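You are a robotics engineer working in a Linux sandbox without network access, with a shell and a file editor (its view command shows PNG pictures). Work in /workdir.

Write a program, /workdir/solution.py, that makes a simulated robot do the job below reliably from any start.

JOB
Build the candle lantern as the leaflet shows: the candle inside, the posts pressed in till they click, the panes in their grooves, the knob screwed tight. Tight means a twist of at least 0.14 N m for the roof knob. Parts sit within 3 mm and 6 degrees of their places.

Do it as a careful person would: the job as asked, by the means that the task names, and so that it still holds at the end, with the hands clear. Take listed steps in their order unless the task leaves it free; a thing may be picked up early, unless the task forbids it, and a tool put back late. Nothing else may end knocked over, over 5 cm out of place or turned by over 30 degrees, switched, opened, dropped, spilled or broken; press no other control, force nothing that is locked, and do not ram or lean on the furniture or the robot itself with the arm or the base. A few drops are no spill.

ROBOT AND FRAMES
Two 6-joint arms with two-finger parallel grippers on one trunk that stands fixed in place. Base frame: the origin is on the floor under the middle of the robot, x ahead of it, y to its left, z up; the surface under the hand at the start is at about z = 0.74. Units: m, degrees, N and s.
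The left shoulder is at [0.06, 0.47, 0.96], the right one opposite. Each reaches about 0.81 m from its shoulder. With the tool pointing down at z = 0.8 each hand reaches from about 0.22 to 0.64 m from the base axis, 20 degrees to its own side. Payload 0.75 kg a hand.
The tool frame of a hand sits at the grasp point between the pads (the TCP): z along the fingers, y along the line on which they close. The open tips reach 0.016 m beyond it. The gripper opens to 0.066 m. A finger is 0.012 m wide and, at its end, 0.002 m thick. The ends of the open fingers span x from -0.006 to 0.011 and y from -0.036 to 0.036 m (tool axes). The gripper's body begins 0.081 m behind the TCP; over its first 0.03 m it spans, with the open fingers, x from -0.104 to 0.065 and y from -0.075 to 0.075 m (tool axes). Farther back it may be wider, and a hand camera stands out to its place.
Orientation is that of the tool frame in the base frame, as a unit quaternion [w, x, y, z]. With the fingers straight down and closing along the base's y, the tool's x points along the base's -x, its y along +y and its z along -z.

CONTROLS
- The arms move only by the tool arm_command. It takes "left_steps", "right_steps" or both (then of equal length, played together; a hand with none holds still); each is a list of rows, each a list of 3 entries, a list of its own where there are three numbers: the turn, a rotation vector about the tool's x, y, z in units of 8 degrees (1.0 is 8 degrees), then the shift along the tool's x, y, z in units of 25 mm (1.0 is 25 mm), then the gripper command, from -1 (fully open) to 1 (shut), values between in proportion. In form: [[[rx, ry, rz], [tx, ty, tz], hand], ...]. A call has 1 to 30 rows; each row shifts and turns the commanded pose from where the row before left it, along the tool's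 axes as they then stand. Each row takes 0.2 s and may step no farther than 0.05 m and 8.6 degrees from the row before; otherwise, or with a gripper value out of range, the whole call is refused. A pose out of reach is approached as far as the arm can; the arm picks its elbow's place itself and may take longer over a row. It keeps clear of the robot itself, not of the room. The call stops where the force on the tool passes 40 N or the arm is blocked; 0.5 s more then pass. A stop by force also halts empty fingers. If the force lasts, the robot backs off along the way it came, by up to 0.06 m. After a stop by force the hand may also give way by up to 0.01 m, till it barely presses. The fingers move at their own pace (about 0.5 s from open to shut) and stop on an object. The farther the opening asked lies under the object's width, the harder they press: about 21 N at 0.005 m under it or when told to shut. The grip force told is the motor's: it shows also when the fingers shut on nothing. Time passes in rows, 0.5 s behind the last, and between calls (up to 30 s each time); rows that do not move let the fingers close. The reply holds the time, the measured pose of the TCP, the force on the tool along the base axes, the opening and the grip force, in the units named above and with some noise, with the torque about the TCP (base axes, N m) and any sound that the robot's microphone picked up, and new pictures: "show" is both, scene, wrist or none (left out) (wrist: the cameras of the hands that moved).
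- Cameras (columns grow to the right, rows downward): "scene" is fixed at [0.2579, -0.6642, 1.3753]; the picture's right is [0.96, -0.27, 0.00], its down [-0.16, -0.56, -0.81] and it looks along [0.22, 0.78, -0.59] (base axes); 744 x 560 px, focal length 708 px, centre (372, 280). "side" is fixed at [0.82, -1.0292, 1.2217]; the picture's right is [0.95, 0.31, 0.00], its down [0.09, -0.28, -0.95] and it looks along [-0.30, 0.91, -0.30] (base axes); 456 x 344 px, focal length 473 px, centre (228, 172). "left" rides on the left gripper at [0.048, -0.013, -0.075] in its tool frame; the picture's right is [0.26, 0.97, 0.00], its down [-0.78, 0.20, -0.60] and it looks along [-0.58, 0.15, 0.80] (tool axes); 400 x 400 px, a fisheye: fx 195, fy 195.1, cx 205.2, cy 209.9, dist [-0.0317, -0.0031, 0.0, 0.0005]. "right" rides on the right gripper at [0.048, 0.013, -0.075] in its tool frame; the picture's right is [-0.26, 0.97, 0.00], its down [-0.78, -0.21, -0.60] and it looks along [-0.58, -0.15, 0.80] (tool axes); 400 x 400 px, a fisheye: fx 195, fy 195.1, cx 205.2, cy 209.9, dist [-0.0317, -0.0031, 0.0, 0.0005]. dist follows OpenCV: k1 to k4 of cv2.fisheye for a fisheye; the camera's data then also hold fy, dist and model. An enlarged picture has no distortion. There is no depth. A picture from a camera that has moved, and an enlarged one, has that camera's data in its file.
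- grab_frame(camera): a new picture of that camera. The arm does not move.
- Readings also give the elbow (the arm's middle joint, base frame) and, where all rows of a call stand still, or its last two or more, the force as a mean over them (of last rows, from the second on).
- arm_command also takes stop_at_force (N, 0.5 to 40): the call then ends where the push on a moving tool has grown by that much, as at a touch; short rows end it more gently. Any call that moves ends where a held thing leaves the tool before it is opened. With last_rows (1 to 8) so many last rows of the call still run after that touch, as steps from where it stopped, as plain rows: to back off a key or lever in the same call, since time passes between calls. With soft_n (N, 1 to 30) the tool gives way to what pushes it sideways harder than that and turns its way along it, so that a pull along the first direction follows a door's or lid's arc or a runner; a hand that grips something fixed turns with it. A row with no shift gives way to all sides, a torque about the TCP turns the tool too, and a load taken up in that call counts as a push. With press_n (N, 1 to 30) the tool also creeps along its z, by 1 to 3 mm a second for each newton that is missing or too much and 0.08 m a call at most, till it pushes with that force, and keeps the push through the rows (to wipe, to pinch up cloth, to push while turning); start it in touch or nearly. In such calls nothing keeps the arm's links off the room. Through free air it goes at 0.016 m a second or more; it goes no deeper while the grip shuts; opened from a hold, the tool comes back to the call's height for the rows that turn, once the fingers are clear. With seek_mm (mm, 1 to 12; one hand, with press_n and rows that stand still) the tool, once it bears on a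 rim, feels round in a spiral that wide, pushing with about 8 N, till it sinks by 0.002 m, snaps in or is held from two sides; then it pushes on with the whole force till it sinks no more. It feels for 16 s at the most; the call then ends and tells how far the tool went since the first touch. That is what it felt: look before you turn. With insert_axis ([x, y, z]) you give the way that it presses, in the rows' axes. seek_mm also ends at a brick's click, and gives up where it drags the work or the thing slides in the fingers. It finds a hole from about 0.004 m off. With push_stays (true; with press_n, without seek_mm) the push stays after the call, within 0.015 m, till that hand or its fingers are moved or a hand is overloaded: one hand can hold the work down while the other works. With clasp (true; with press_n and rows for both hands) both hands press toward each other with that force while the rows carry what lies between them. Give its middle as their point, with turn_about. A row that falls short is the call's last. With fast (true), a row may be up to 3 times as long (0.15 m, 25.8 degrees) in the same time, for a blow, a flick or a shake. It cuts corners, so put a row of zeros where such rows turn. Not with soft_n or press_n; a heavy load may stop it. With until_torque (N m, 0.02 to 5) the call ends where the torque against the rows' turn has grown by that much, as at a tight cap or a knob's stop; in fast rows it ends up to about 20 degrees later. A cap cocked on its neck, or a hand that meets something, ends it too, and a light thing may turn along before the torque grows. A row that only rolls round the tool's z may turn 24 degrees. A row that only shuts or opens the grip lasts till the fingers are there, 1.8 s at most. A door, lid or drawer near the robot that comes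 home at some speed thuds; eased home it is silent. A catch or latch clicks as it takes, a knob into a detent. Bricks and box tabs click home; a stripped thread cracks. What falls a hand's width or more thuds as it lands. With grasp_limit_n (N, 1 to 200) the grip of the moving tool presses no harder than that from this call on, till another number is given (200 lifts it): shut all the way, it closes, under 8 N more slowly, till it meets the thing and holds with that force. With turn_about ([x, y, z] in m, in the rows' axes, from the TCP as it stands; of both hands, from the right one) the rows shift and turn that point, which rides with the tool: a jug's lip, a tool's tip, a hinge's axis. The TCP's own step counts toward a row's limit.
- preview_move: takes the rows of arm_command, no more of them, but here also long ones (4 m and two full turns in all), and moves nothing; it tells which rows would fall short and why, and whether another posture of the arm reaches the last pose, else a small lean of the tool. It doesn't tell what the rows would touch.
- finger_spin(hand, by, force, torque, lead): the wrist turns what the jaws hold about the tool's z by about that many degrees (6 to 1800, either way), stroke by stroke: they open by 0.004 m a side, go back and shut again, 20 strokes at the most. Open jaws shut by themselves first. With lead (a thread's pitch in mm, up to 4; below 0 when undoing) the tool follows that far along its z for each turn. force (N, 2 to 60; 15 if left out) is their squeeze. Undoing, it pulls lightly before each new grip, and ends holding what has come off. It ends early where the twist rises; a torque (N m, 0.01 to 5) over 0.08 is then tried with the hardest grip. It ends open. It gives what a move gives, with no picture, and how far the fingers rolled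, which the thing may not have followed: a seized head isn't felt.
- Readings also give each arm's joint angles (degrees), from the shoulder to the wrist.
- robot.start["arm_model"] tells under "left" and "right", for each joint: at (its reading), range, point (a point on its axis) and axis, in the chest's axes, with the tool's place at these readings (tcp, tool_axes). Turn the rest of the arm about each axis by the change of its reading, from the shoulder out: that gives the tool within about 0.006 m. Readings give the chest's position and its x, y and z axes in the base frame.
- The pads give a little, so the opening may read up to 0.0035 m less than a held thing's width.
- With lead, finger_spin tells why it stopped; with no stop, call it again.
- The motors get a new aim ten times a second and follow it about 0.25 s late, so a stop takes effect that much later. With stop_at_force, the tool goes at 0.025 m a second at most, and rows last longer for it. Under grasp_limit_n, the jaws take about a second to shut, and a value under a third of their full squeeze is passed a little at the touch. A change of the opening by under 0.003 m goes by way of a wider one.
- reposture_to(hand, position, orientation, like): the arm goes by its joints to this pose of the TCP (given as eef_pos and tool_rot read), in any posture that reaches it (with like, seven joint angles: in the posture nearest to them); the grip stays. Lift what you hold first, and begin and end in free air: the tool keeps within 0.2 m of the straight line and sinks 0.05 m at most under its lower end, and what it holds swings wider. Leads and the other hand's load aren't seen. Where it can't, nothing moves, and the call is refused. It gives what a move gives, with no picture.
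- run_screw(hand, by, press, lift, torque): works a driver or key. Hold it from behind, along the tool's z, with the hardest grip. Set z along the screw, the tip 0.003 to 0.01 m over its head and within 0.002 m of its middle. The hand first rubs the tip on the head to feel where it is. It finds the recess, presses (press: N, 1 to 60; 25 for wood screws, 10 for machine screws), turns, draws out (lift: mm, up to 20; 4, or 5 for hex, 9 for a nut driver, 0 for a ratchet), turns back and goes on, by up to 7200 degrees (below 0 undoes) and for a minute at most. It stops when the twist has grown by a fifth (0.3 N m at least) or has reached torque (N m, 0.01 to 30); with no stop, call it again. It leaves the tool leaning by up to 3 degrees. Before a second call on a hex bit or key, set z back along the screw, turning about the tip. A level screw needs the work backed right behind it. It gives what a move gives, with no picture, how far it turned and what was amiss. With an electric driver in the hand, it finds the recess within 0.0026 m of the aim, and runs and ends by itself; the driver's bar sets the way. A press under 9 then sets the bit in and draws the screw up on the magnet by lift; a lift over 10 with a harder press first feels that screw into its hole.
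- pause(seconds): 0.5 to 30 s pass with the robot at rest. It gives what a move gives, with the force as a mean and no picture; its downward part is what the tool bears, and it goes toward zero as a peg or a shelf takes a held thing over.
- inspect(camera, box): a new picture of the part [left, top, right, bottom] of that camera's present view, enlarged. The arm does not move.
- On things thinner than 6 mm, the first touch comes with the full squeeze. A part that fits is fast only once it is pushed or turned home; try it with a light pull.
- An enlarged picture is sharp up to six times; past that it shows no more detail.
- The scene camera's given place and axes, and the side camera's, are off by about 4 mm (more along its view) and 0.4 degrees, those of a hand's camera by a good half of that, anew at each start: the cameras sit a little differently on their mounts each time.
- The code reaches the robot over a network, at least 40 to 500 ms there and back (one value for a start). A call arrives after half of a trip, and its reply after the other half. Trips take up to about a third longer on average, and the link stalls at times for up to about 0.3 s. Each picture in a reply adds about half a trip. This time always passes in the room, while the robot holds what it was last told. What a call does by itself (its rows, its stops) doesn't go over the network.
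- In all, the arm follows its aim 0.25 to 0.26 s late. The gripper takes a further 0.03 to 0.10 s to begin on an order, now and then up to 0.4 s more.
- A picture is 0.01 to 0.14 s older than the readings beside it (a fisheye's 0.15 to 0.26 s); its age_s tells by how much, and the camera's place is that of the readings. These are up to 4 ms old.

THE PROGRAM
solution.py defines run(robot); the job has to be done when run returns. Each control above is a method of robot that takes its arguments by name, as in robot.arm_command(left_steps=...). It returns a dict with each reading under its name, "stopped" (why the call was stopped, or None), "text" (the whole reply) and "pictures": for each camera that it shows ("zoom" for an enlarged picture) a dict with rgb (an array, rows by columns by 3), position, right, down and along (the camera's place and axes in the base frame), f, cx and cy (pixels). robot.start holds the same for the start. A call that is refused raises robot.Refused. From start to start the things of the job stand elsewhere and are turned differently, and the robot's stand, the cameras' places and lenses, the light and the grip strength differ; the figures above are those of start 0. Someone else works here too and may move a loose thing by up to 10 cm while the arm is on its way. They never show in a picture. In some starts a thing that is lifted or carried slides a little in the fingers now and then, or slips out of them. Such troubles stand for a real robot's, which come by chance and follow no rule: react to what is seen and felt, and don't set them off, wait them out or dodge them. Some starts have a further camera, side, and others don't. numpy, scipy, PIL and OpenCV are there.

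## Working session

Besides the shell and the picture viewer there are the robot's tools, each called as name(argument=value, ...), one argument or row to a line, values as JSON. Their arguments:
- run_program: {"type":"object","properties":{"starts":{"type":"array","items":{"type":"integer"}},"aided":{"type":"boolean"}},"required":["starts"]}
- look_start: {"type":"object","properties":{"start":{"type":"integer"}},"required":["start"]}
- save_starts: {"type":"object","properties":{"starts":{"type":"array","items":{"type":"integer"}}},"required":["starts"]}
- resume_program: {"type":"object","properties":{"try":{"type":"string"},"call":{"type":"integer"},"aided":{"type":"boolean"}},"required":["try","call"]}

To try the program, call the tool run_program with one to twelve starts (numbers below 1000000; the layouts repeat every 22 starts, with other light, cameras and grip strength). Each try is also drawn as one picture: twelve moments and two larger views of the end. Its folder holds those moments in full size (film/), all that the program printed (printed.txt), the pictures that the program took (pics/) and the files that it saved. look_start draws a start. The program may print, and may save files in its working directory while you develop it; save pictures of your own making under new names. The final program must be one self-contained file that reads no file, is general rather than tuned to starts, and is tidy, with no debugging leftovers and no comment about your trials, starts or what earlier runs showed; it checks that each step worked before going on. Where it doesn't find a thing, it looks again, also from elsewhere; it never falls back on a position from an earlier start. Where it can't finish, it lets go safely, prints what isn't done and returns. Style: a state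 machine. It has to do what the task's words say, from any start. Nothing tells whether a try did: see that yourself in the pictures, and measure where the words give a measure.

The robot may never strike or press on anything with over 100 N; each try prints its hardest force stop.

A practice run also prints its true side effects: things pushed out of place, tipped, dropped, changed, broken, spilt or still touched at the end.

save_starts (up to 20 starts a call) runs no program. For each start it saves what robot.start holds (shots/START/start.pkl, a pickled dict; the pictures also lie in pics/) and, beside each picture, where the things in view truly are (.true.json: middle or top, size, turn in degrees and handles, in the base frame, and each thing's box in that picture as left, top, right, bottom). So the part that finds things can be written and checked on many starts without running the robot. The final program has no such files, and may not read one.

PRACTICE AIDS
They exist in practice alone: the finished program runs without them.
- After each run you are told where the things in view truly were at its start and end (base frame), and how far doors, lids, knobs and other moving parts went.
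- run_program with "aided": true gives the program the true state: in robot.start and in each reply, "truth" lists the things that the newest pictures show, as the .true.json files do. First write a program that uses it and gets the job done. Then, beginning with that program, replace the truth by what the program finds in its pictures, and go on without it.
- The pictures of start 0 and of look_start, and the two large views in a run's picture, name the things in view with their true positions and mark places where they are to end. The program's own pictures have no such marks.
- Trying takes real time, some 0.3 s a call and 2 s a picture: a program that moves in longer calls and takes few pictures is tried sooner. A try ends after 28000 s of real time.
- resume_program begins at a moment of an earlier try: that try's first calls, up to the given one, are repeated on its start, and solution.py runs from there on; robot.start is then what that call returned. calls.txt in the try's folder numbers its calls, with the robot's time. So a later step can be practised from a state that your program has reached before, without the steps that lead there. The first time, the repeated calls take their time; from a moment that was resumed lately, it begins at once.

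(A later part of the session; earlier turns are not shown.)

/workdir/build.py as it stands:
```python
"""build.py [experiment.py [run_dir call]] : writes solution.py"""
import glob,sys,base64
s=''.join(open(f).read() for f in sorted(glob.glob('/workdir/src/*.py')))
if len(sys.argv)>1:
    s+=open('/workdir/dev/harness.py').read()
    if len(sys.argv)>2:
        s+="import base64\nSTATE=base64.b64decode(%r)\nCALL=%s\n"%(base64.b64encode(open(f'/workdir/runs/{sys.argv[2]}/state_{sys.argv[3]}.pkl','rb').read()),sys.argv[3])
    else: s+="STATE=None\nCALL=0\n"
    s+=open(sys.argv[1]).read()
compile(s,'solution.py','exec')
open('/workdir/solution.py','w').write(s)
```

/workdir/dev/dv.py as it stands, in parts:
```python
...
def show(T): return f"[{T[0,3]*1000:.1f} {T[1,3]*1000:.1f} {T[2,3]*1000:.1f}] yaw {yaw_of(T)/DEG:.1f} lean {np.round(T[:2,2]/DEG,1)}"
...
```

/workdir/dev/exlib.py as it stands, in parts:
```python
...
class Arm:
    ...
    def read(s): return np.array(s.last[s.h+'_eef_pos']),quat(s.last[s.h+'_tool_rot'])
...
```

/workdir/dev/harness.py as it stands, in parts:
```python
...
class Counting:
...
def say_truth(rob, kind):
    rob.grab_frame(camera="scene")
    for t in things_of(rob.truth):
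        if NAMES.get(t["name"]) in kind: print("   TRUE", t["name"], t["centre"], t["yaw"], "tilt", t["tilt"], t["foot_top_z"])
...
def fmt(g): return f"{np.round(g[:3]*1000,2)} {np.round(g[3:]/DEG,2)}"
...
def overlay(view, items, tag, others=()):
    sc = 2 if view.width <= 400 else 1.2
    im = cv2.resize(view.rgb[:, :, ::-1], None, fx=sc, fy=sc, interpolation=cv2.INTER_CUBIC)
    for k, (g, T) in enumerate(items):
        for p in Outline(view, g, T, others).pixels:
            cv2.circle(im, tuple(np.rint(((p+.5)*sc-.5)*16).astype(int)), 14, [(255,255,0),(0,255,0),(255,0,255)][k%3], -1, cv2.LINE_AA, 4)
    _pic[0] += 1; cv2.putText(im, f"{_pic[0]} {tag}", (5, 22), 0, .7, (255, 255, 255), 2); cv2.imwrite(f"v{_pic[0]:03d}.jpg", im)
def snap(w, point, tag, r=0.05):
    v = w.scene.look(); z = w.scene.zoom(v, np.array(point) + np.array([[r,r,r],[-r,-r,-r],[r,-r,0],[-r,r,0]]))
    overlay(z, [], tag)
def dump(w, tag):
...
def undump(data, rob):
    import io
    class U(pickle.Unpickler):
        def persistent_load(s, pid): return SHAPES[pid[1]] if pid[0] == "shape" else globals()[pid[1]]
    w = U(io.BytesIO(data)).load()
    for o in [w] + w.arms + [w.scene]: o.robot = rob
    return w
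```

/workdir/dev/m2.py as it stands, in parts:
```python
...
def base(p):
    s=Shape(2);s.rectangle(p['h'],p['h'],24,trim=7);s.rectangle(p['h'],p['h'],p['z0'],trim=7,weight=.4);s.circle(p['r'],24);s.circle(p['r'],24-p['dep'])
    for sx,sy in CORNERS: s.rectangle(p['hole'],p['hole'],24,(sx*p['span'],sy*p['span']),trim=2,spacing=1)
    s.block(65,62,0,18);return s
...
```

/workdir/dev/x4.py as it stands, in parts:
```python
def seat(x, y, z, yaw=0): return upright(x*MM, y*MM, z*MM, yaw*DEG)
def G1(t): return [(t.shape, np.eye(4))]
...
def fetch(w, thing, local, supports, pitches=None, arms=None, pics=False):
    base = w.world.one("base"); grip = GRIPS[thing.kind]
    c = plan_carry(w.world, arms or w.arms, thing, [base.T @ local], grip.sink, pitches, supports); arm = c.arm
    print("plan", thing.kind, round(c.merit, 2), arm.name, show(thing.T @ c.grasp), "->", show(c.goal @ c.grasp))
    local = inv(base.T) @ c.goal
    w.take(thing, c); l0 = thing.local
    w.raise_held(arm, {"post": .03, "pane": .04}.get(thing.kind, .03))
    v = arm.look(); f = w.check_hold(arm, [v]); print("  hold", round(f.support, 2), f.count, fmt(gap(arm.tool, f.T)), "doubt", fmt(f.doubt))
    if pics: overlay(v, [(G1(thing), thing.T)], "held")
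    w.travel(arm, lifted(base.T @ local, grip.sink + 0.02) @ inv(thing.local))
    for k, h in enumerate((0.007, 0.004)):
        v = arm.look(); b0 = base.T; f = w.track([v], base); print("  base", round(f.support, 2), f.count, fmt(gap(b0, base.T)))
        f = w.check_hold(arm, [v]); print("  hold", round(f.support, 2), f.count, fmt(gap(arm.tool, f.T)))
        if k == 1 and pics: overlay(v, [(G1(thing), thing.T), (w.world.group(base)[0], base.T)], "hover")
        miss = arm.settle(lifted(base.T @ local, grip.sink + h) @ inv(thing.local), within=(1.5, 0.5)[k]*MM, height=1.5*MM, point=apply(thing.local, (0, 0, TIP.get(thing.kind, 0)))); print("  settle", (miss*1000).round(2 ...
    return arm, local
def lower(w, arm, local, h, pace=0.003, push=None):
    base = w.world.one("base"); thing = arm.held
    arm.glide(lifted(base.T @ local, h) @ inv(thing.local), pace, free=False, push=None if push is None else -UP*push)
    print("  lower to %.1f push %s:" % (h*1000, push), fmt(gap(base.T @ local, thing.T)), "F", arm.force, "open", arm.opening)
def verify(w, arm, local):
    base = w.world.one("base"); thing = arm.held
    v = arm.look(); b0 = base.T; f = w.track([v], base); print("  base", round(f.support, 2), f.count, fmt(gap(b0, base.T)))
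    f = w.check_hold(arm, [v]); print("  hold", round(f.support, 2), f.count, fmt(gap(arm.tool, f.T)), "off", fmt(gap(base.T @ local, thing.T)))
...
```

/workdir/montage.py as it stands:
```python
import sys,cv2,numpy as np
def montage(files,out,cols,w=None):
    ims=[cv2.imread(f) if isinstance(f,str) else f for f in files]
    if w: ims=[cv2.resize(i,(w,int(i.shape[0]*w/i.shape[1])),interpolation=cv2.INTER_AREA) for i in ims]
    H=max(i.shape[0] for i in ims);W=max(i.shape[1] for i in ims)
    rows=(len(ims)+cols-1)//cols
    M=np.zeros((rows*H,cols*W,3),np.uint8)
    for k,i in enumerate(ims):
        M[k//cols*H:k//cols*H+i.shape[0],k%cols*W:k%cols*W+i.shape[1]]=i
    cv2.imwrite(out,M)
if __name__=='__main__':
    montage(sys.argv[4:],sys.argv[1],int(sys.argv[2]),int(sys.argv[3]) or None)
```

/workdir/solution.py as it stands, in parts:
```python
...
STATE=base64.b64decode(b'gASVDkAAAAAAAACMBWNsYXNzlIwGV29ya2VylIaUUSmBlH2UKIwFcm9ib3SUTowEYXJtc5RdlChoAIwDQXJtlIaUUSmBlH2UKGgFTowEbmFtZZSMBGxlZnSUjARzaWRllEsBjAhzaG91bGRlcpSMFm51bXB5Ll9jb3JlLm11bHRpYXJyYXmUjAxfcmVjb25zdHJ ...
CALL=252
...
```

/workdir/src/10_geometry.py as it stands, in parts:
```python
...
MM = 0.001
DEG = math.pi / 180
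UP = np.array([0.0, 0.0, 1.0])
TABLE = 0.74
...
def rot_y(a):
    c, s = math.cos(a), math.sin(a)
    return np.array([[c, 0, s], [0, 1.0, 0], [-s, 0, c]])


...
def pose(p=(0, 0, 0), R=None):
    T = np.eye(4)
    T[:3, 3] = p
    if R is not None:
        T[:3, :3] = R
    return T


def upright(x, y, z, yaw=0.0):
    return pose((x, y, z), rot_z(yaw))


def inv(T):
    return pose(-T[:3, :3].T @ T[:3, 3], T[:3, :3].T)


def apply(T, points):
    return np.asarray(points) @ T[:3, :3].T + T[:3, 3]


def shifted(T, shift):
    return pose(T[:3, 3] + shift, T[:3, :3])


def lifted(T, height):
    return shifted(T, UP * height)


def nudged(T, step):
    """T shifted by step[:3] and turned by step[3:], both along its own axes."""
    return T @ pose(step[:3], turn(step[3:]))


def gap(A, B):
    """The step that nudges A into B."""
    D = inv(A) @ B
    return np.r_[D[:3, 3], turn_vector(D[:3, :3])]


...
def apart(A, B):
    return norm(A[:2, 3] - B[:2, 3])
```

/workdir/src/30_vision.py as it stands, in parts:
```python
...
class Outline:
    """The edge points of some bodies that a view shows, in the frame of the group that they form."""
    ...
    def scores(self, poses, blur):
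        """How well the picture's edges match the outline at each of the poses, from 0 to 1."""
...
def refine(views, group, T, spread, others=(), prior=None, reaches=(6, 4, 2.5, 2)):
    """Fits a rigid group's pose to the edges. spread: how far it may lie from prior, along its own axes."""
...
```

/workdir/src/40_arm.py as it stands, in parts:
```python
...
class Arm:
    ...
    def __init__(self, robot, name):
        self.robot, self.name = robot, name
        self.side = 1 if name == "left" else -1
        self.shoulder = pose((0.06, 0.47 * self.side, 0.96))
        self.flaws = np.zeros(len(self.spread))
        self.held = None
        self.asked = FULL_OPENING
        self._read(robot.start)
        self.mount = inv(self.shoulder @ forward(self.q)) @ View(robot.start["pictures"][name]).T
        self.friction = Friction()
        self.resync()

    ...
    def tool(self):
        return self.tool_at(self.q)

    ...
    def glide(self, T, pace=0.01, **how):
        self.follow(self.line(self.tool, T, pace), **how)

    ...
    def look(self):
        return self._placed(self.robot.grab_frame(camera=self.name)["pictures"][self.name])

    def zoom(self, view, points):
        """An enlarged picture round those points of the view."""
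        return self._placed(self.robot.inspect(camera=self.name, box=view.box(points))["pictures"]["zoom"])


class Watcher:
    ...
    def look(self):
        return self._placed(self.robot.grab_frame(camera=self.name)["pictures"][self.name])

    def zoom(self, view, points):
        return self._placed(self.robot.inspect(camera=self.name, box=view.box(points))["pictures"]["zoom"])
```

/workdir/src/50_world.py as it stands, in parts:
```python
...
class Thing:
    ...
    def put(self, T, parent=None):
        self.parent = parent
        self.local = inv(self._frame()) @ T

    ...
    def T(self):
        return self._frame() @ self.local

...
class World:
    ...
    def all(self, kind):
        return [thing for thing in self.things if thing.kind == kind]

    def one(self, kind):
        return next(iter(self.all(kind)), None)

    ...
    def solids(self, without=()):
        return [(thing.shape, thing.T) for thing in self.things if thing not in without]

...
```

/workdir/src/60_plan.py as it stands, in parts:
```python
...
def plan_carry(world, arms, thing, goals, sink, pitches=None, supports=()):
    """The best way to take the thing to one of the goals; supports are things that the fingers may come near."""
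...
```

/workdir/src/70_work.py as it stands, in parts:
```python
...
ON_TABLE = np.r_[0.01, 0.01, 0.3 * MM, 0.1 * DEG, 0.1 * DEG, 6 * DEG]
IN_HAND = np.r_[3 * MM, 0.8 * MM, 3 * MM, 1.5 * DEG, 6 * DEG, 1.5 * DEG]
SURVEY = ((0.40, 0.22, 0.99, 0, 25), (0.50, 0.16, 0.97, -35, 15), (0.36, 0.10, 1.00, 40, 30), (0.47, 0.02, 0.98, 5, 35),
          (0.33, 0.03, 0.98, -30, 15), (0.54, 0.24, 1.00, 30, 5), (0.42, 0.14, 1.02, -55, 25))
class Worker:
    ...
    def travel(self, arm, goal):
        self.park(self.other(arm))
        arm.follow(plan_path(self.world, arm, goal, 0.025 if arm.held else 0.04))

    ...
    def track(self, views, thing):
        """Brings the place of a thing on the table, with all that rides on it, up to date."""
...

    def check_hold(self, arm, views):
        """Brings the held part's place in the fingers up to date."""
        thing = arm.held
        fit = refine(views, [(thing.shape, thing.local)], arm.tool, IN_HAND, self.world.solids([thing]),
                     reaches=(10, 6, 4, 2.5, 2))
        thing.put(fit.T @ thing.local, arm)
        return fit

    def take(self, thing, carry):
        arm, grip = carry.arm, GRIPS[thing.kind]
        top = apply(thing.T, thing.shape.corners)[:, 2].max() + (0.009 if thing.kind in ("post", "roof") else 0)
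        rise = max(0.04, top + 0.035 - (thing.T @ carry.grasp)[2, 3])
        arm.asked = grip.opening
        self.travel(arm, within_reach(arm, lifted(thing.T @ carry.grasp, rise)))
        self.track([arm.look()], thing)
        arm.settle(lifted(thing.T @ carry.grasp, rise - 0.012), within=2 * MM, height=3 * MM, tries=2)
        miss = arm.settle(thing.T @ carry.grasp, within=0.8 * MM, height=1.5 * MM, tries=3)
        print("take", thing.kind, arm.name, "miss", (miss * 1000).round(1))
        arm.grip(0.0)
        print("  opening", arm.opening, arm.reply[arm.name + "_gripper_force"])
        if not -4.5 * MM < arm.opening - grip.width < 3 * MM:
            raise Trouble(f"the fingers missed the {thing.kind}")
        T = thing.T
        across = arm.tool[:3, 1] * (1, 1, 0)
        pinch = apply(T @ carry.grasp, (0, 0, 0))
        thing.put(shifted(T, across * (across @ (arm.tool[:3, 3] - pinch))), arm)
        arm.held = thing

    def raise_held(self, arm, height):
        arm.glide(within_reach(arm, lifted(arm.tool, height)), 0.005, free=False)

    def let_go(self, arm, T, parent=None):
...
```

View /workdir/tmp/a.png

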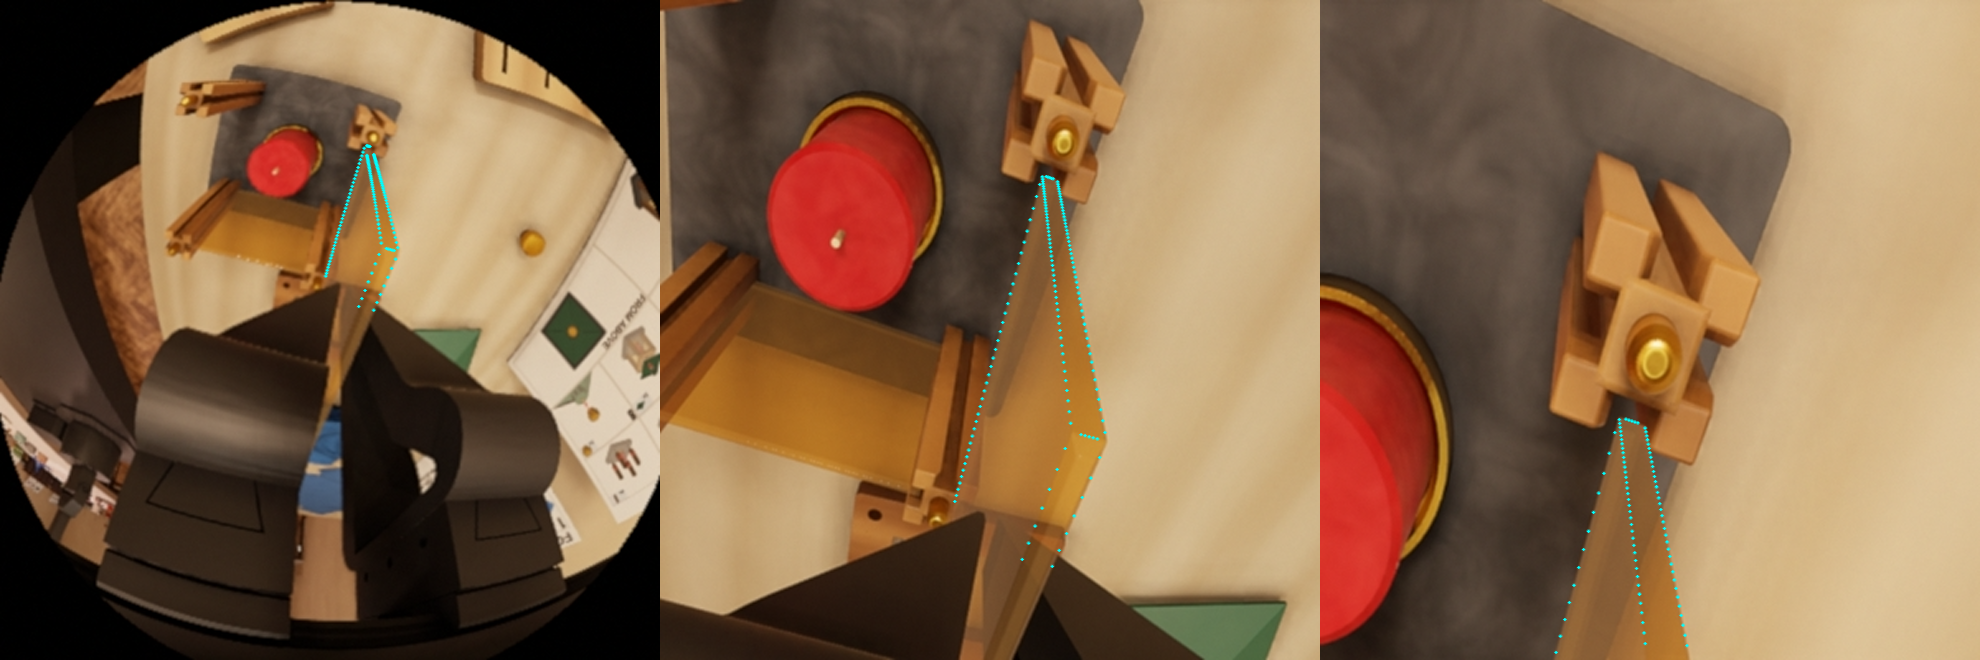

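```bash
cd /workdir && python3 - <<'E'
s=open('src/70_work.py').read()
i=s.index("    def check_hold"); j=s.index("    def take")
s=s[:i]+'''    def check_hold(self, arm, views):
        """Brings the held part's place in the fingers up to date; it may have slid or tipped between the pads."""
        thing = arm.held
        group, others = [(thing.shape, arm.grasped)], self.world.solids([thing])
        fit = refine(views, group, arm.tool, FIRM_HOLD, others, reaches=(8, 6, 4, 2.5, 2))
        if fit.support < 0.8:
            poses = arm.tool @ SLIPS
            start = poses[sum(Outline(view, group, arm.tool, others).scores(poses, 2) for view in views).argmax()]
            slid = refine(views, group, start, LOOSE_HOLD, others)
            print("   slid?", round(fit.support, 2), round(slid.support, 2), fmt(gap(arm.tool, slid.T)))
            if slid.support > max(0.6, fit.support + 0.08):
                arm.grasped = inv(arm.tool) @ slid.T @ arm.grasped
                thing.put(arm.tool @ arm.grasped, arm)
                return slid
        thing.put(fit.T @ arm.grasped, arm)
        return fit

'''+s[j:]
s=s.replace('''IN_HAND = np.r_[3 * MM, 0.8 * MM, 3 * MM, 1.5 * DEG, 6 * DEG, 1.5 * DEG]
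''','''FIRM_HOLD = np.r_[1.5 * MM, 0.8 * MM, 0.8 * MM, 0.3 * DEG, 0.5 * DEG, 0.3 * DEG]
LOOSE_HOLD = np.r_[3 * MM, 0.8 * MM, 3 * MM, 0.3 * DEG, 4 * DEG, 0.3 * DEG]
SLIPS = np.array([pose((x * MM, 0, z * MM), rot_y(tip * DEG))
                  for x in range(-8, 9) for z in range(-8, 17, 2) for tip in range(-15, 16)])
''')
s=s.replace('''        T = thing.T
        across = arm.tool[:3, 1] * (1, 1, 0)
        pinch = apply(T @ carry.grasp, (0, 0, 0))
        thing.put(shifted(T, across * (across @ (arm.tool[:3, 3] - pinch))), arm)
        arm.held = thing
''','''        off = gap(arm.tool, thing.T @ carry.grasp) * (1, 0, 1, 0, 1, thing.kind == "roof")
        arm.held, arm.grasped = thing, nudged(np.eye(4), off) @ inv(carry.grasp)
        thing.put(arm.tool @ arm.grasped, arm)
''')
open('src/70_work.py','w').write(s)
s=open('src/40_arm.py').read()
s=s.replace("        self.held = None\n","        self.held = self.grasped = None\n")
open('src/40_arm.py','w').write(s)
s=open('dev/lib2.py').read()
s=s.replace('''        v = arm.look(); b0 = base.T; f = w.track([v], base); print("  base", round(f.support, 2), f.count, fmt(gap(b0, base.T)))
        f = w.check_hold(arm, [v]); print("  hold", round(f.support, 2), f.count, fmt(gap(arm.tool, f.T)))
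        if k == 1 and pics: overlay(v,''','''        v = arm.look(); z = arm.zoom(v, apply(thing.T, thing.shape.corners[thing.shape.corners[:, 2] < 0.02])); b0 = base.T; f = w.track([v, z], base); print("  base", round(f.support, 2), f.count, fmt(gap(b0, base.T)))
        f = w.check_hold(arm, [v, z]); print("  hold", round(f.support, 2), f.count, fmt(gap(arm.tool, f.T)))
        if k == 1 and pics: overlay(z,''')
s=s.replace('''    if pics: overlay(v, [(G1(thing), thing.T)], "held")\n''','')
open('dev/lib2.py','w').write(s)
E
cp dev/lib2.py dev/x4.py && cat >> dev/x4.py <<'E'
def run(robot):
    rob = Counting(robot); rob.n = CALL; w = undump(STATE, rob); W = w.world; base = W.one("base")
    seats = sorted([seat(0, 44, 24), seat(0, -44, 24), seat(44, 0, 24, 90), seat(-44, 0, 24, 90)], key=lambda s: -apart(base.T @ s, w.arms[0].shoulder))
    panes = sorted(W.all("pane"), key=lambda t: apart(t.T, w.arms[0].shoulder))
    for t, s in zip(panes, seats):
        arm, local = fetch(w, t, s, [], pics=True)
        lower(w, arm, local, .09); verify(w, arm, local)
        if gap(base.T @ local, t.T)[2] > .098: print("BLOCKED"); dump(w, "blocked"); return
        lower(w, arm, local, 0, pace=0.005); lower(w, arm, local, 0, push=5); verify(w, arm, local)
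        w.let_go(arm, base.T @ local, base); dump(w, "pane")
    say_truth(rob, ["pane", "base"])
E
python3 build.py dev/x4.py 018_start2 211
```

```text
(no output)
```

resume_program(
  try="runs/018_start2",
  call=211,
  aided=true,
)

```text
start 2: the program ran to its end; ended at 583 s after 112 calls; force stops 0; side effects: none; picture: runs/021_start2/film.png
truly, at the start (base frame, m): lantern base middle [0.442, 0.034, 0.752], turned 68.0 degrees; candle socket middle [0.299, -0.071, 0.748], turned 113.0 degrees; red pillar candle middle [0.295, -0.246, 0.771], turned -87.0 degrees; amber glass pane middle [0.532, 0.209, 0.796], turned -76.0 degrees; amber glass pane middle [0.574, 0.219, 0.796], turned -76.0 degrees; amber glass pane middle [0.613, 0.228, 0.796], turned -76.0 degrees; amber glass pane middle [0.649, 0.237, 0.796], turned -76.0 degrees; top frame middle [0.464, -0.138, 0.746], turned -1.0 degrees; lantern roof middle [0.615, -0.168, 0.772], turned -163.0 degrees; lantern post middle [0.3, 0.224, 0.809], turned -65.0 degrees; lantern post middle [0.325, 0.17, 0.809], turned -65.0 degrees; lantern post middle [0.355, 0.249, 0.809], turned -65.0 degrees; lantern post middle [0.38, 0.195, 0.809], turned -65.0 degrees; roof knob middle [0.645, 0.033, 0.751], turned -47.0 degrees; post rack middle [0.34, 0.209, 0.75], turned -65.0 degrees; pane rack middle [0.592, 0.223, 0.752], turned -76.0 degrees
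truly, at the end (base frame, m): lantern base middle [0.407, 0.049, 0.752], turned 85.0 degrees; candle socket middle [0.407, 0.05, 0.768], turned 119.0 degrees; red pillar candle middle [0.408, 0.051, 0.794], turned -5.0 degrees; amber glass pane middle [0.403, 0.006, 0.814], turned -5.0 degrees; amber glass pane middle [0.45, 0.046, 0.814], turned -95.0 degrees; amber glass pane middle [0.364, 0.053, 0.814], turned -95.0 degrees; amber glass pane middle [0.41, 0.093, 0.814], turned -5.0 degrees; top frame middle [0.464, -0.138, 0.746], turned -1.0 degrees; lantern roof middle [0.615, -0.168, 0.772], turned -163.0 degrees; lantern post middle [0.454, 0.09, 0.814], turned -4.0 degrees; lantern post middle [0.367, 0.097, 0.814], turned -95.0 degrees; lantern post middle [0.359, 0.009, 0.814], turned -95.0 degrees; lantern post middle [0.447, 0.002, 0.814], turned -5.0 degrees; roof knob middle [0.645, 0.033, 0.751], turned -47.0 degrees; post rack middle [0.339, 0.211, 0.75], turned -64.0 degrees; pane rack middle [0.592, 0.223, 0.752], turned -76.0 degrees
26 -0.07]
  base 0.79 1633 [ 0.13 -0.16  0.  ] [0.   0.   0.04]
  hold 0.92 292 [ 0.68  0.46 -1.22] [-0.18 -0.43 -0.13]
  settle [-0.33 -0.01 -0.01] part off [ -0.04   0.33 106.01] [ 0.11 -0.19  0.09]
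  lower to 90.0 push None: [ 0.46  0.22 90.98] [ 0.28 -0.36 -0.1 ] F [-2.9  2.6 -2. ] open 0.002
  base 0.86 956 [-0.05  0.13  0.  ] [ 0.    0.   -0.13]
  hold 0.85 134 [ 0.48  0.55 -0.25] [ 0.08  0.1  -0.03] off [ 0.12  0.11 90.06] [ 0.05  0.16 -0.1 ]
  lower to 0.0 push None: [-0.15  0.29  0.99] [ 0.01 -0.01  0.06] F [ 4.3 -4.  -0.4] open 0.002
  lower to 0.0 push 5: [ 0.23  0.24 -0.23] [ 0.18 -0.16  0.07] F [-0.6  1.1  6.1] open 0.002
  base 0.86 544 [ 0.69 -0.56  0.  ] [0.   0.   0.42]
  hold 0.94 32 [-0.28  0.9  -0.27] [-0.    0.05  0.03] off [ 1.41  0.14 -0.08] [ 0.27 -0.21 -0.4 ]
== state 296 pane t=536.7 cpu=2
plan pane 0.09 left [648.0 239.3 828.2] yaw -76.3 lean [  6.8 -27.8] -> [409.2 95.1 846.2] yaw -4.3 lean [28.6 -2.1]
take pane left miss [ 0.6 -0.5  1.5]
  opening 0.0021 27.7
  hold 0.99 156 [-0.87  0.98 -0.09] [ 0.15 -0.38  0.01] doubt [0.6  0.2  0.78] [0.14 0.42 0.19]
  base 0.76 1322 [-0.24  0.24  0.  ] [ 0.    0.   -0.68]
  hold 0.93 280 [ 0.09  0.38 -0.06] [-0.13 -0.27 -0.15]
  settle [-1.24 -0.07 -1.24] part off [  1.23   0.17 110.24] [-0.05 -0.2   0.13]
  base 0.78 1248 [ 0.01 -0.03  0.  ] [0.   0.   0.01]
  hold 0.97 277 [-0.48  0.61 -0.29] [ 0.08 -0.4  -0.03]
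  settle [-0.29 -0.11  0.34] part off [  0.28   0.13 105.66] [-0.02  0.03  0.19]
  lower to 90.0 push None: [-0.31 -0.12 89.66] [-0.09  0.11  0.02] F [ 2.7 -4.6 -1.5] open 0.0021
  base 0.84 888 [-0.24  0.79  0.  ] [0.   0.   0.11]
  hold 0.97 137 [-0.16  0.22  0.04] [ 0.05 -0.1  -0.05] off [ 0.03 -0.25 89.22] [-0.08  0.4  -0.06]
  lower to 0.0 push None: [-0.68 -0.2   0.68] [-0.12  0.13 -0.29] F [ 1.   1.2 -2.9] open 0.0021
  lower to 0.0 push 5: [-0.14 -0.63 -0.4 ] [ 0.06  0.02 -0.47] F [-3.2  6.2  6.1] open 0.0021
  base 0.82 700 [0.24 0.29 0.  ] [0.   0.   0.01]
   slid? 0.0 0.0 [-8.  0. -8.] [  0. -15.   0.]
  hold 0.0 0 [0. 0. 0.] [0. 0. 0.] off [-0.15 -0.99 -0.45] [ 0.13  0.12 -0.5 ]
== state 322 pane t=582.5 cpu=3
   TRUE lantern base [0.407, 0.049, 0.752] 85.0 tilt 0 [0.74, 0.764]
   TRUE amber glass pane [0.403, 0.006, 0.814] -5.0 tilt 0 [0.764, 0.864]
   TRUE amber glass pane [0.45, 0.046, 0.814] -95.0 tilt 0 [0.764, 0.864]
   TRUE amber glass pane [0.364, 0.053, 0.814] -95.0 tilt 0 [0.764, 0.864]
   TRUE amber glass pane [0.41, 0.093, 0.814] -5.0 tilt 0 [0.764, 0.864]
```

```bash
cd /workdir && cut -c1-190 runs/021_start2/printed.txt | head -62
```

```text
plan pane 0.6 left [532.3 210.3 828.1] yaw -76.2 lean [ 2.4 -9.7] -> [402.3 7.1 846.1] yaw -4.8 lean [ 9.9 -0.8]
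take pane left miss [ 0.4  0.5 -0.3]
  opening 0.002 28.2
  hold 0.95 141 [ 0.71  0.43 -0.43] [0.5  0.16 0.21] doubt [0.21 0.21 0.72] [0.12 0.23 0.24]
  base 0.84 1584 [-0.2   0.26  0.  ] [0.   0.   0.19]
  hold 0.9 291 [-0.11  0.07 -0.91] [-0.1  -0.26 -0.04]
  settle [-0.16 -0.69  0.95] part off [  0.11   0.7  108.05] [0.18 0.26 0.05]
  base 0.83 1573 [0.23 0.29 0.  ] [0.   0.   0.06]
  hold 0.92 292 [ 0.04  0.22 -0.7 ] [-0.22 -0.41 -0.11]
  settle [-0.5  -0.64 -2.  ] part off [  0.45   0.68 108.  ] [ 0.18 -0.01  0.07]
  lower to 90.0 push None: [-0.09  0.04 87.32] [ 0.19  0.09 -0.09] F [ 10.2 -15.5   1.8] open 0.002
  base 0.87 908 [-0.56  0.48  0.  ] [ 0.    0.   -0.07]
  hold 0.96 133 [-0.07 -0.1  -0.09] [ 0.03 -0.1  -0.06] off [ 0.21 -0.06 86.74] [-0.04  0.4  -0.11]
  lower to 0.0 push None: [0.02 0.09 3.65] [-0.24 -0.   -0.18] F [-4.9  8.3 -2.2] open 0.002
  lower to 0.0 push 5: [-0.18  0.6  -0.8 ] [0.2  0.01 0.09] F [-6.5 11.1  3.6] open 0.002
  base 0.86 528 [ 0.9  -0.22  0.  ] [0.   0.   0.35]
  hold 1.0 15 [-0.21  0.55 -0.25] [0.07 0.03 0.04] off [-0.75  0.33 -0.61] [ 0.18  0.14 -0.37]
== state 240 pane t=442.1 cpu=1
plan pane 0.66 left [570.7 220.1 828.1] yaw -76.1 lean [ 2.4 -9.7] -> [448.4 47.5 846.1] yaw -94.3 lean [-0.7 -9.9]
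take pane left miss [-0.6 -0.2  0.5]
  opening 0.0023 28.0
  hold 0.93 141 [ 1.12  0.25 -0.35] [0.44 0.02 0.16] doubt [0.21 0.21 0.72] [0.12 0.23 0.24]
  base 0.81 1517 [-0.33 -1.12  0.  ] [ 0.    0.   -0.46]
  hold 0.91 290 [ 0.89  0.78 -1.14] [-0.16 -0.55 -0.08]
  settle [ 0.03 -0.38  0.55] part off [ -0.37  -0.06 108.45] [-0.18  0.27 -0.16]
  base 0.82 1462 [0.02 0.05 0.  ] [ 0.    0.   -0.01]
  hold 0.91 291 [ 1.12  0.69 -1.07] [-0.2  -0.56 -0.1 ]
  settle [ 0.11 -0.59 -1.03] part off [ -0.58  -0.16 107.03] [0.01 0.1  0.12]
  lower to 90.0 push None: [-0.3  -0.72 87.06] [-0.24  0.16 -0.03] F [-5.7  4.  -5.3] open 0.002
  base 0.89 956 [-0.24  0.8   0.  ] [0.   0.   0.18]
  hold 0.95 130 [ 0.98  0.7  -0.16] [-0.08 -0.26 -0.06] off [-0.54 -0.09 86.18] [-0.36  0.46 -0.26]
  lower to 0.0 push None: [-0.92 -0.42 -0.42] [-0.01 -0.01 -0.18] F [ 9.5 -8.4 -1.2] open 0.002
  lower to 0.0 push 5: [-0.93 -0.32 -0.62] [-0.01 -0.01 -0.18] F [ 1.6 -0.9  9.6] open 0.002
  base 0.89 686 [ 0.34 -0.54  0.  ] [ 0.    0.   -0.06]
  hold 1.0 15 [-0.55  0.42 -0.2 ] [0.02 0.06 0.02] off [ 0.4  -1.26 -0.32] [-0.09  0.31 -0.22]
== state 268 pane t=489.6 cpu=2
plan pane 0.61 left [609.4 229.3 828.1] yaw -76.3 lean [ 2.4 -9.7] -> [361.5 54.1 846.1] yaw -94.7 lean [-0.8 -9.9]
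take pane left miss [ 0.9 -0.  -1.1]
  opening 0.002 28.0
  hold 0.94 142 [ 0.51  0.13 -0.24] [ 0.33 -0.05  0.18] doubt [0.21 0.21 0.72] [0.12 0.24 0.24]
  base 0.78 1681 [-0.72 -0.07  0.  ] [0.   0.   0.09]
  hold 0.89 291 [ 0.31  0.38 -0.93] [-0.16 -0.49 -0.1 ]
  settle [-0.68 -0.23 -0.99] part off [ -0.28   0.66 109.99] [ 0.11 -0.26 -0.07]
  base 0.79 1633 [ 0.13 -0.16  0.  ] [0.   0.   0.04]
  hold 0.92 292 [ 0.68  0.46 -1.22] [-0.18 -0.43 -0.13]
  settle [-0.33 -0.01 -0.01] part off [ -0.04   0.33 106.01] [ 0.11 -0.19  0.09]
  lower to 90.0 push None: [ 0.46  0.22 90.98] [ 0.28 -0.36 -0.1 ] F [-2.9  2.6 -2. ] open 0.002
  base 0.86 956 [-0.05  0.13  0.  ] [ 0.    0.   -0.13]
  hold 0.85 134 [ 0.48  0.55 -0.25] [ 0.08  0.1  -0.03] off [ 0.12  0.11 90.06] [ 0.05  0.16 -0.1 ]
  lower to 0.0 push None: [-0.15  0.29  0.99] [ 0.01 -0.01  0.06] F [ 4.3 -4.  -0.4] open 0.002
  lower to 0.0 push 5: [ 0.23  0.24 -0.23] [ 0.18 -0.16  0.07] F [-0.6  1.1  6.1] open 0.002
  base 0.86 544 [ 0.69 -0.56  0.  ] [0.   0.   0.42]
  hold 0.94 32 [-0.28  0.9  -0.27] [-0.    0.05  0.03] off [ 1.41  0.14 -0.08] [ 0.27 -0.21 -0.4 ]
== state 296 pane t=536.7 cpu=2
plan pane 0.09 left [648.0 239.3 828.2] yaw -76.3 lean [  6.8 -27.8] -> [409.2 95.1 846.2] yaw -4.3 lean [28.6 -2.1]
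take pane left miss [ 0.6 -0.5  1.5]
  opening 0.0021 27.7
  hold 0.99 156 [-0.87  0.98 -0.09] [ 0.15 -0.38  0.01] doubt [0.6  0.2  0.78] [0.14 0.42 0.19]
  base 0.76 1322 [-0.24  0.24  0.  ] [ 0.    0.   -0.68]
  hold 0.93 280 [ 0.09  0.38 -0.06] [-0.13 -0.27 -0.15]
  settle [-1.24 -0.07 -1.24] part off [  1.23   0.17 110.24] [-0.05 -0.2   0.13]
  base 0.78 1248 [ 0.01 -0.03  0.  ] [0.   0.   0.01]
```

```bash
cd /workdir && cp dev/lib2.py dev/x6.py && cat >> dev/x6.py <<'E'
def run(robot):
    rob = Counting(robot); rob.n = CALL; w = undump(STATE, rob); W = w.world; base = W.one("base")
    w.arms[1].grasped = None
    for kind, z in (("frame", 126), ("roof", 130)):
        t = W.one(kind); arm, local = fetch(w, t, seat(0, 0, z), W.all("frame") + W.all("post") + W.all("pane"), pics=True); snap(w, base.T[:3, 3] + UP*.15, "hover", .06)
        lower(w, arm, local, -0.001); verify(w, arm, local); lower(w, arm, local, 0, push=8); verify(w, arm, local)
        w.let_go(arm, base.T @ local, base); say_truth(rob, [kind, "base"]); snap(w, base.T[:3, 3] + UP*.15, "on", .06); dump(w, kind)
E
python3 build.py dev/x6.py 021_start2 322
```

```text
(no output)
```

resume_program(
  try="runs/021_start2",
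  call=322,
  aided=true,
)

```text
start 2: the program ran to its end; ended at 672 s after 62 calls; force stops 0; side effects: none; picture: runs/022_start2/film.png
truly, at the start (base frame, m): lantern base middle [0.442, 0.034, 0.752], turned 68.0 degrees; candle socket middle [0.299, -0.071, 0.748], turned 113.0 degrees; red pillar candle middle [0.295, -0.246, 0.771], turned -87.0 degrees; amber glass pane middle [0.532, 0.209, 0.796], turned -76.0 degrees; amber glass pane middle [0.574, 0.219, 0.796], turned -76.0 degrees; amber glass pane middle [0.613, 0.228, 0.796], turned -76.0 degrees; amber glass pane middle [0.649, 0.237, 0.796], turned -76.0 degrees; top frame middle [0.464, -0.138, 0.746], turned -1.0 degrees; lantern roof middle [0.615, -0.168, 0.772], turned -163.0 degrees; lantern post middle [0.3, 0.224, 0.809], turned -65.0 degrees; lantern post middle [0.325, 0.17, 0.809], turned -65.0 degrees; lantern post middle [0.355, 0.249, 0.809], turned -65.0 degrees; lantern post middle [0.38, 0.195, 0.809], turned -65.0 degrees; roof knob middle [0.645, 0.033, 0.751], turned -47.0 degrees; post rack middle [0.34, 0.209, 0.75], turned -65.0 degrees; pane rack middle [0.592, 0.223, 0.752], turned -76.0 degrees
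truly, at the end (base frame, m): lantern base middle [0.407, 0.049, 0.752], turned 85.0 degrees; candle socket middle [0.407, 0.05, 0.768], turned 119.0 degrees; red pillar candle middle [0.408, 0.051, 0.794], turned -5.0 degrees; amber glass pane middle [0.403, 0.006, 0.814], turned -5.0 degrees; amber glass pane middle [0.45, 0.046, 0.814], turned -95.0 degrees; amber glass pane middle [0.364, 0.053, 0.814], turned -95.0 degrees; amber glass pane middle [0.41, 0.093, 0.814], turned -5.0 degrees; top frame middle [0.407, 0.05, 0.872], turned 85.0 degrees; lantern roof middle [0.407, 0.05, 0.903], turned -95.0 degrees; lantern post middle [0.454, 0.09, 0.814], turned -4.0 degrees; lantern post middle [0.367, 0.097, 0.814], turned -95.0 degrees; lantern post middle [0.359, 0.009, 0.814], turned -95.0 degrees; lantern post middle [0.447, 0.002, 0.814], turned -5.0 degrees; roof knob middle [0.645, 0.033, 0.751], turned -47.0 degrees; post rack middle [0.339, 0.211, 0.75], turned -64.0 degrees; pane rack middle [0.592, 0.223, 0.752], turned -76.0 degrees
ight miss [-0.7  0.5 -0.8]
  opening 0.0211 28.0
  hold 0.96 187 [-1.11  0.9  -0.55] [ 0.12 -0.41 -0.15] doubt [0.11 0.15 0.29] [0.2  0.23 0.12]
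  base 0.84 1060 [-0.63 -0.63  0.  ] [0.   0.   0.09]
  hold 0.97 372 [-1.94  0.68 -0.64] [ 0.2  -0.4  -0.07]
  settle [-0.37  0.48  1.39] part off [-0.45 -0.41 14.61] [-0.14  0.16 -0.04]
  base 0.87 1070 [-0.06  0.08  0.  ] [ 0.    0.   -0.02]
  hold 0.99 372 [-1.78  0.72 -0.4 ] [ 0.16 -0.36  0.01]
  settle [-0.2   0.18 -1.33] part off [-0.16 -0.21 14.33] [-0.14  0.1  -0.17]
  lower to -1.0 push None: [0.27 0.38 1.31] [ 0.   -0.21  0.24] F [-3.3 -5.2 -2.1] open 0.0211
  base 0.85 473 [-0.21  0.13  0.  ] [0.   0.   0.03]
  hold 0.96 187 [-1.68  0.88 -0.57] [ 0.18 -0.19  0.02] off [0.25 0.42 1.45] [-0.01 -0.03  0.19]
  lower to 0.0 push 8: [ 0.82 -0.47  0.87] [-0.15 -0.22  0.08] F [ 2.   2.5 14.3] open 0.0211
  base 0.85 471 [ 0.27 -0.48  0.  ] [ 0.    0.   -0.05]
  hold 0.96 187 [-1.66  1.01 -0.54] [ 0.34 -0.05  0.04] off [0.44 0.09 0.93] [-0.29 -0.08  0.06]
   TRUE lantern base [0.407, 0.049, 0.752] 85.0 tilt 0 [0.74, 0.764]
   TRUE top frame [0.407, 0.05, 0.872] 85.0 tilt 0 [0.866, 0.878]
== state 354 frame t=630.3 cpu=1
plan roof 0.71 right [611.6 -167.3 793.4] yaw 17.7 lean [27.3  8.7] -> [405.4 47.2 923.4] yaw 85.2 lean [ 2.4 28.5]
take roof right miss [ 0.7 -0.3  0.3]
  opening 0.0329 27.8
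  hold 0.87 222 [ 1.06  0.97 -1.  ] [-0.19 -0.1  -0.05] doubt [0.16 0.18 0.24] [0.17 0.28 0.14]
  base 0.91 673 [-0.57  0.44  0.  ] [0.   0.   0.07]
  hold 0.9 443 [ 0.02  0.66 -1.23] [-0.14 -0.02 -0.19]
  settle [-0.14 -1.16 -0.57] part off [-1.17  0.05 15.57] [ 0.06  0.3  -0.05]
  base 0.9 709 [-0.3   0.26  0.  ] [ 0.    0.   -0.04]
  hold 0.88 446 [ 0.68  0.56 -0.86] [-0.11  0.17 -0.15]
  settle [-0.08  0.17 -0.61] part off [ 0.17  0.1  12.61] [-0.03 -0.15 -0.11]
  lower to -1.0 push None: [-1.21  0.69  1.23] [ 0.1   0.22 -0.09] F [ 5.3  5.8 -1.3] open 0.0329
  base 0.86 291 [ 0.37 -0.12  0.  ] [0.   0.   0.25]
  hold 0.87 222 [-0.01  0.58 -1.08] [-0.09  0.2  -0.1 ] off [-1.29  0.56  1.77] [ 0.09  0.19 -0.39]
  lower to 0.0 push 8: [-0.91  0.38  1.44] [ 0.    0.33 -0.03] F [-0.6  1.5  5.6] open 0.0329
  base 0.83 301 [-0.17 -0.37  0.  ] [0.   0.   0.02]
  hold 0.87 222 [-0.1   0.21 -1.13] [-0.03  0.47 -0.12] off [-0.88  0.44  1.51] [ 0.07  0.07 -0.07]
   TRUE lantern base [0.407, 0.049, 0.752] 85.0 tilt 0 [0.74, 0.764]
   TRUE lantern roof [0.407, 0.05, 0.903] -95.0 tilt 0 [0.871, 0.935]
== state 384 roof t=671.4 cpu=2
```

```bash
cd /workdir && cut -c1-190 runs/022_start2/printed.txt | head -14; python3 montage.py tmp/a.png 3 600 runs/022_start2/v00*.jpg
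```

```text
plan frame 0.8 right [461.0 -93.1 758.4] yaw -0.7 lean [19.6 -0.2] -> [360.7 51.9 884.4] yaw 85.2 lean [ 1.6 19.5]
take frame right miss [-0.7  0.5 -0.8]
  opening 0.0211 28.0
  hold 0.96 187 [-1.11  0.9  -0.55] [ 0.12 -0.41 -0.15] doubt [0.11 0.15 0.29] [0.2  0.23 0.12]
  base 0.84 1060 [-0.63 -0.63  0.  ] [0.   0.   0.09]
  hold 0.97 372 [-1.94  0.68 -0.64] [ 0.2  -0.4  -0.07]
  settle [-0.37  0.48  1.39] part off [-0.45 -0.41 14.61] [-0.14  0.16 -0.04]
  base 0.87 1070 [-0.06  0.08  0.  ] [ 0.    0.   -0.02]
  hold 0.99 372 [-1.78  0.72 -0.4 ] [ 0.16 -0.36  0.01]
  settle [-0.2   0.18 -1.33] part off [-0.16 -0.21 14.33] [-0.14  0.1  -0.17]
  lower to -1.0 push None: [0.27 0.38 1.31] [ 0.   -0.21  0.24] F [-3.3 -5.2 -2.1] open 0.0211
  base 0.85 473 [-0.21  0.13  0.  ] [0.   0.   0.03]
  hold 0.96 187 [-1.68  0.88 -0.57] [ 0.18 -0.19  0.02] off [0.25 0.42 1.45] [-0.01 -0.03  0.19]
  lower to 0.0 push 8: [ 0.82 -0.47  0.87] [-0.15 -0.22  0.08] F [ 2.   2.5 14.3] open 0.0211
```

View /workdir/tmp/a.png

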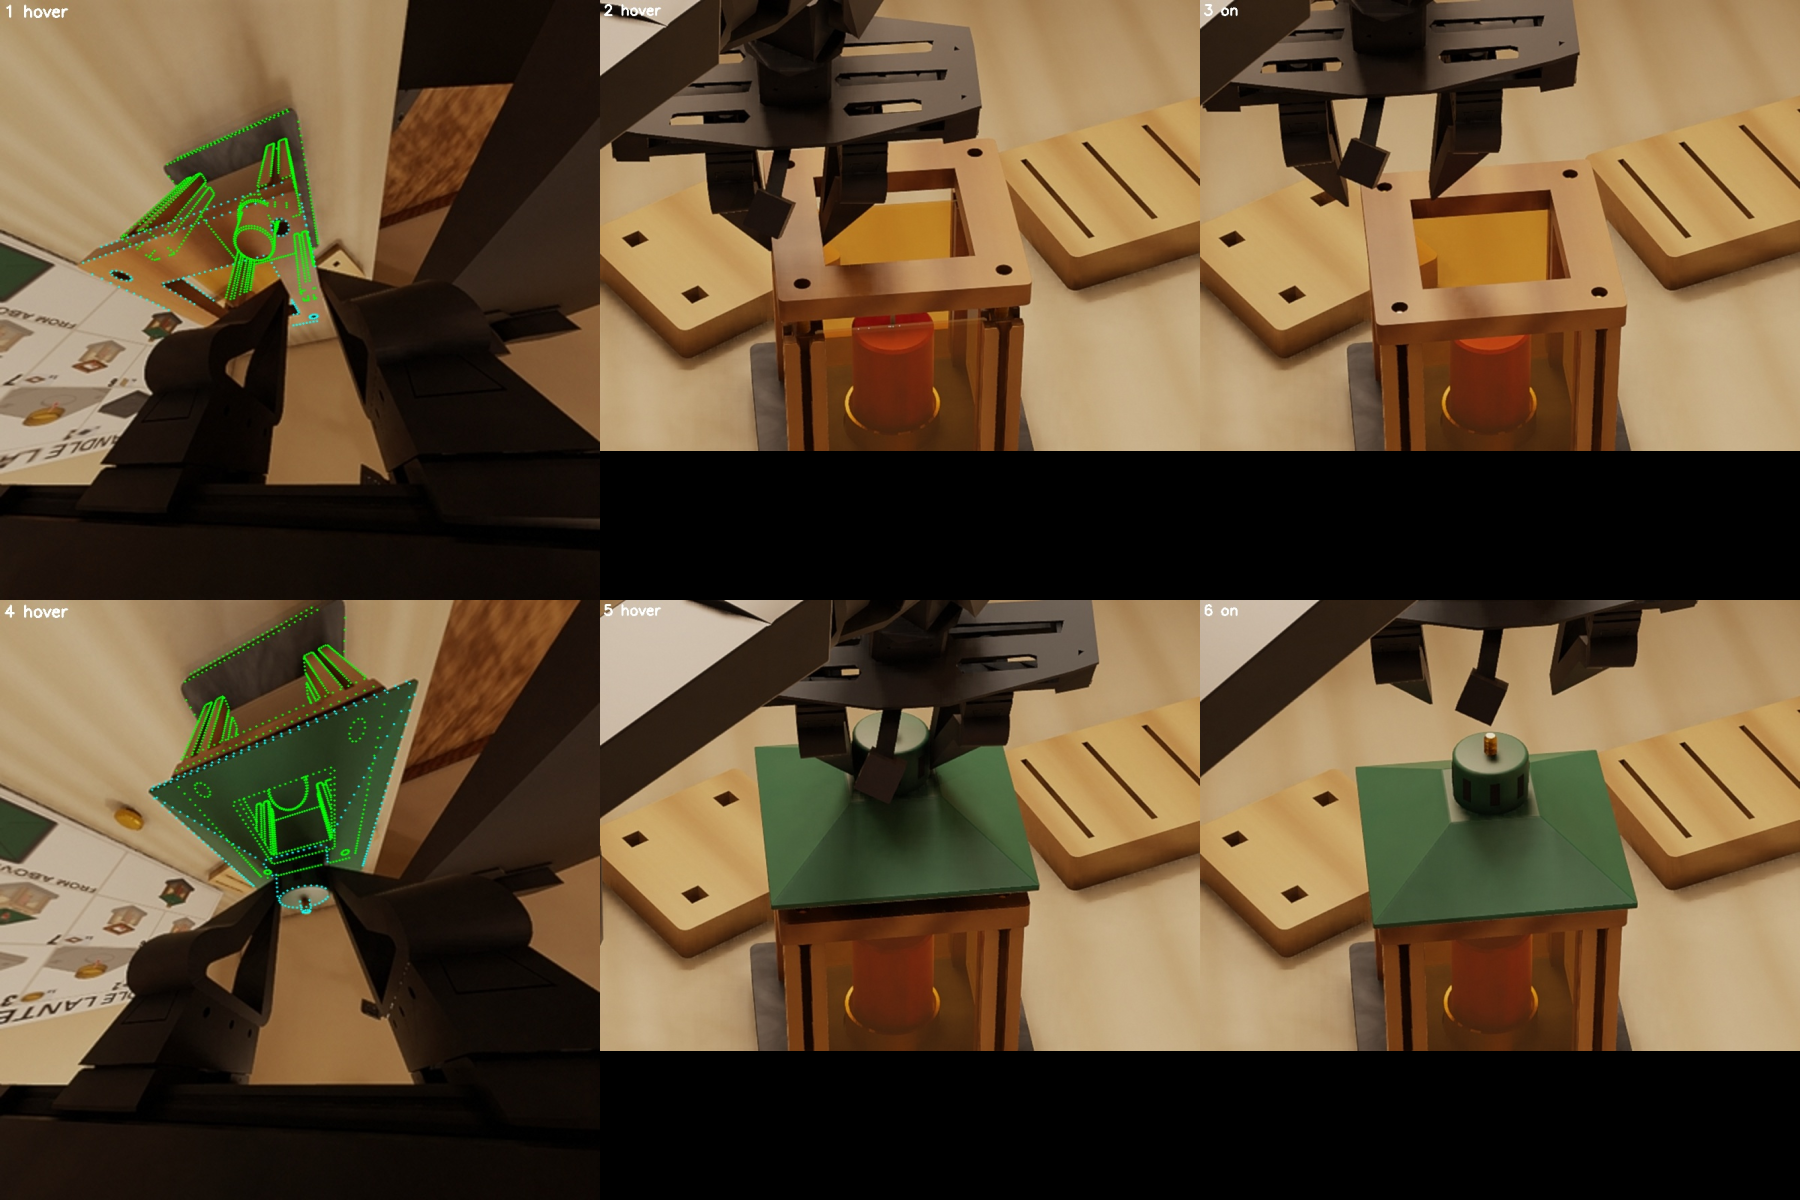

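```bash
cd /workdir && cp dev/lib2.py dev/x7.py && cat >> dev/x7.py <<'E'
def run(robot):
    rob = Counting(robot); rob.n = CALL; w = undump(STATE, rob); W = w.world; base = W.one("base")
    W.one("roof").local[2, 3] = 0.131
    t = W.one("knob")
    c = plan_carry(W, w.arms, t, [upright(0.52, 0.37, TABLE), upright(0.45, 0.36, TABLE)], 0.0); arm = c.arm
    print("plan", round(c.merit, 2), arm.name, show(t.T @ c.grasp), "->", show(c.goal @ c.grasp))
    w.take(t, c); snap(w, t.T[:3, 3], "knob taken"); w.raise_held(arm, .03)
    v = arm.look(); f = w.check_hold(arm, [v]); print("  hold", round(f.support, 2), f.count, fmt(gap(arm.tool, f.T))); overlay(v, [(G1(t), t.T)], "held")
    w.travel(arm, lifted(c.goal, .012) @ inv(t.local)); arm.glide(lifted(c.goal, -.001) @ inv(t.local), .003, free=False); print(show(t.T))
    w.let_go(arm, upright(*t.T[:2, 3], TABLE)); say_truth(rob, ["knob"]); dump(w, "relayed")
    arm, local = fetch(w, t, seat(0, 0, 186), W.all("roof"), pitches=[0.0], pics=True); snap(w, base.T[:3, 3] + UP*.2, "hover", .03); dump(w, "hover")
    lower(w, arm, local, 0.004); verify(w, arm, local); lower(w, arm, local, 0.004, push=5); verify(w, arm, local); snap(w, base.T[:3, 3] + UP*.2, "on", .03); say_truth(rob, ["knob"]); dump(w, "on stud")
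E
python3 build.py dev/x7.py 022_start2 384
```

```text
(no output)
```

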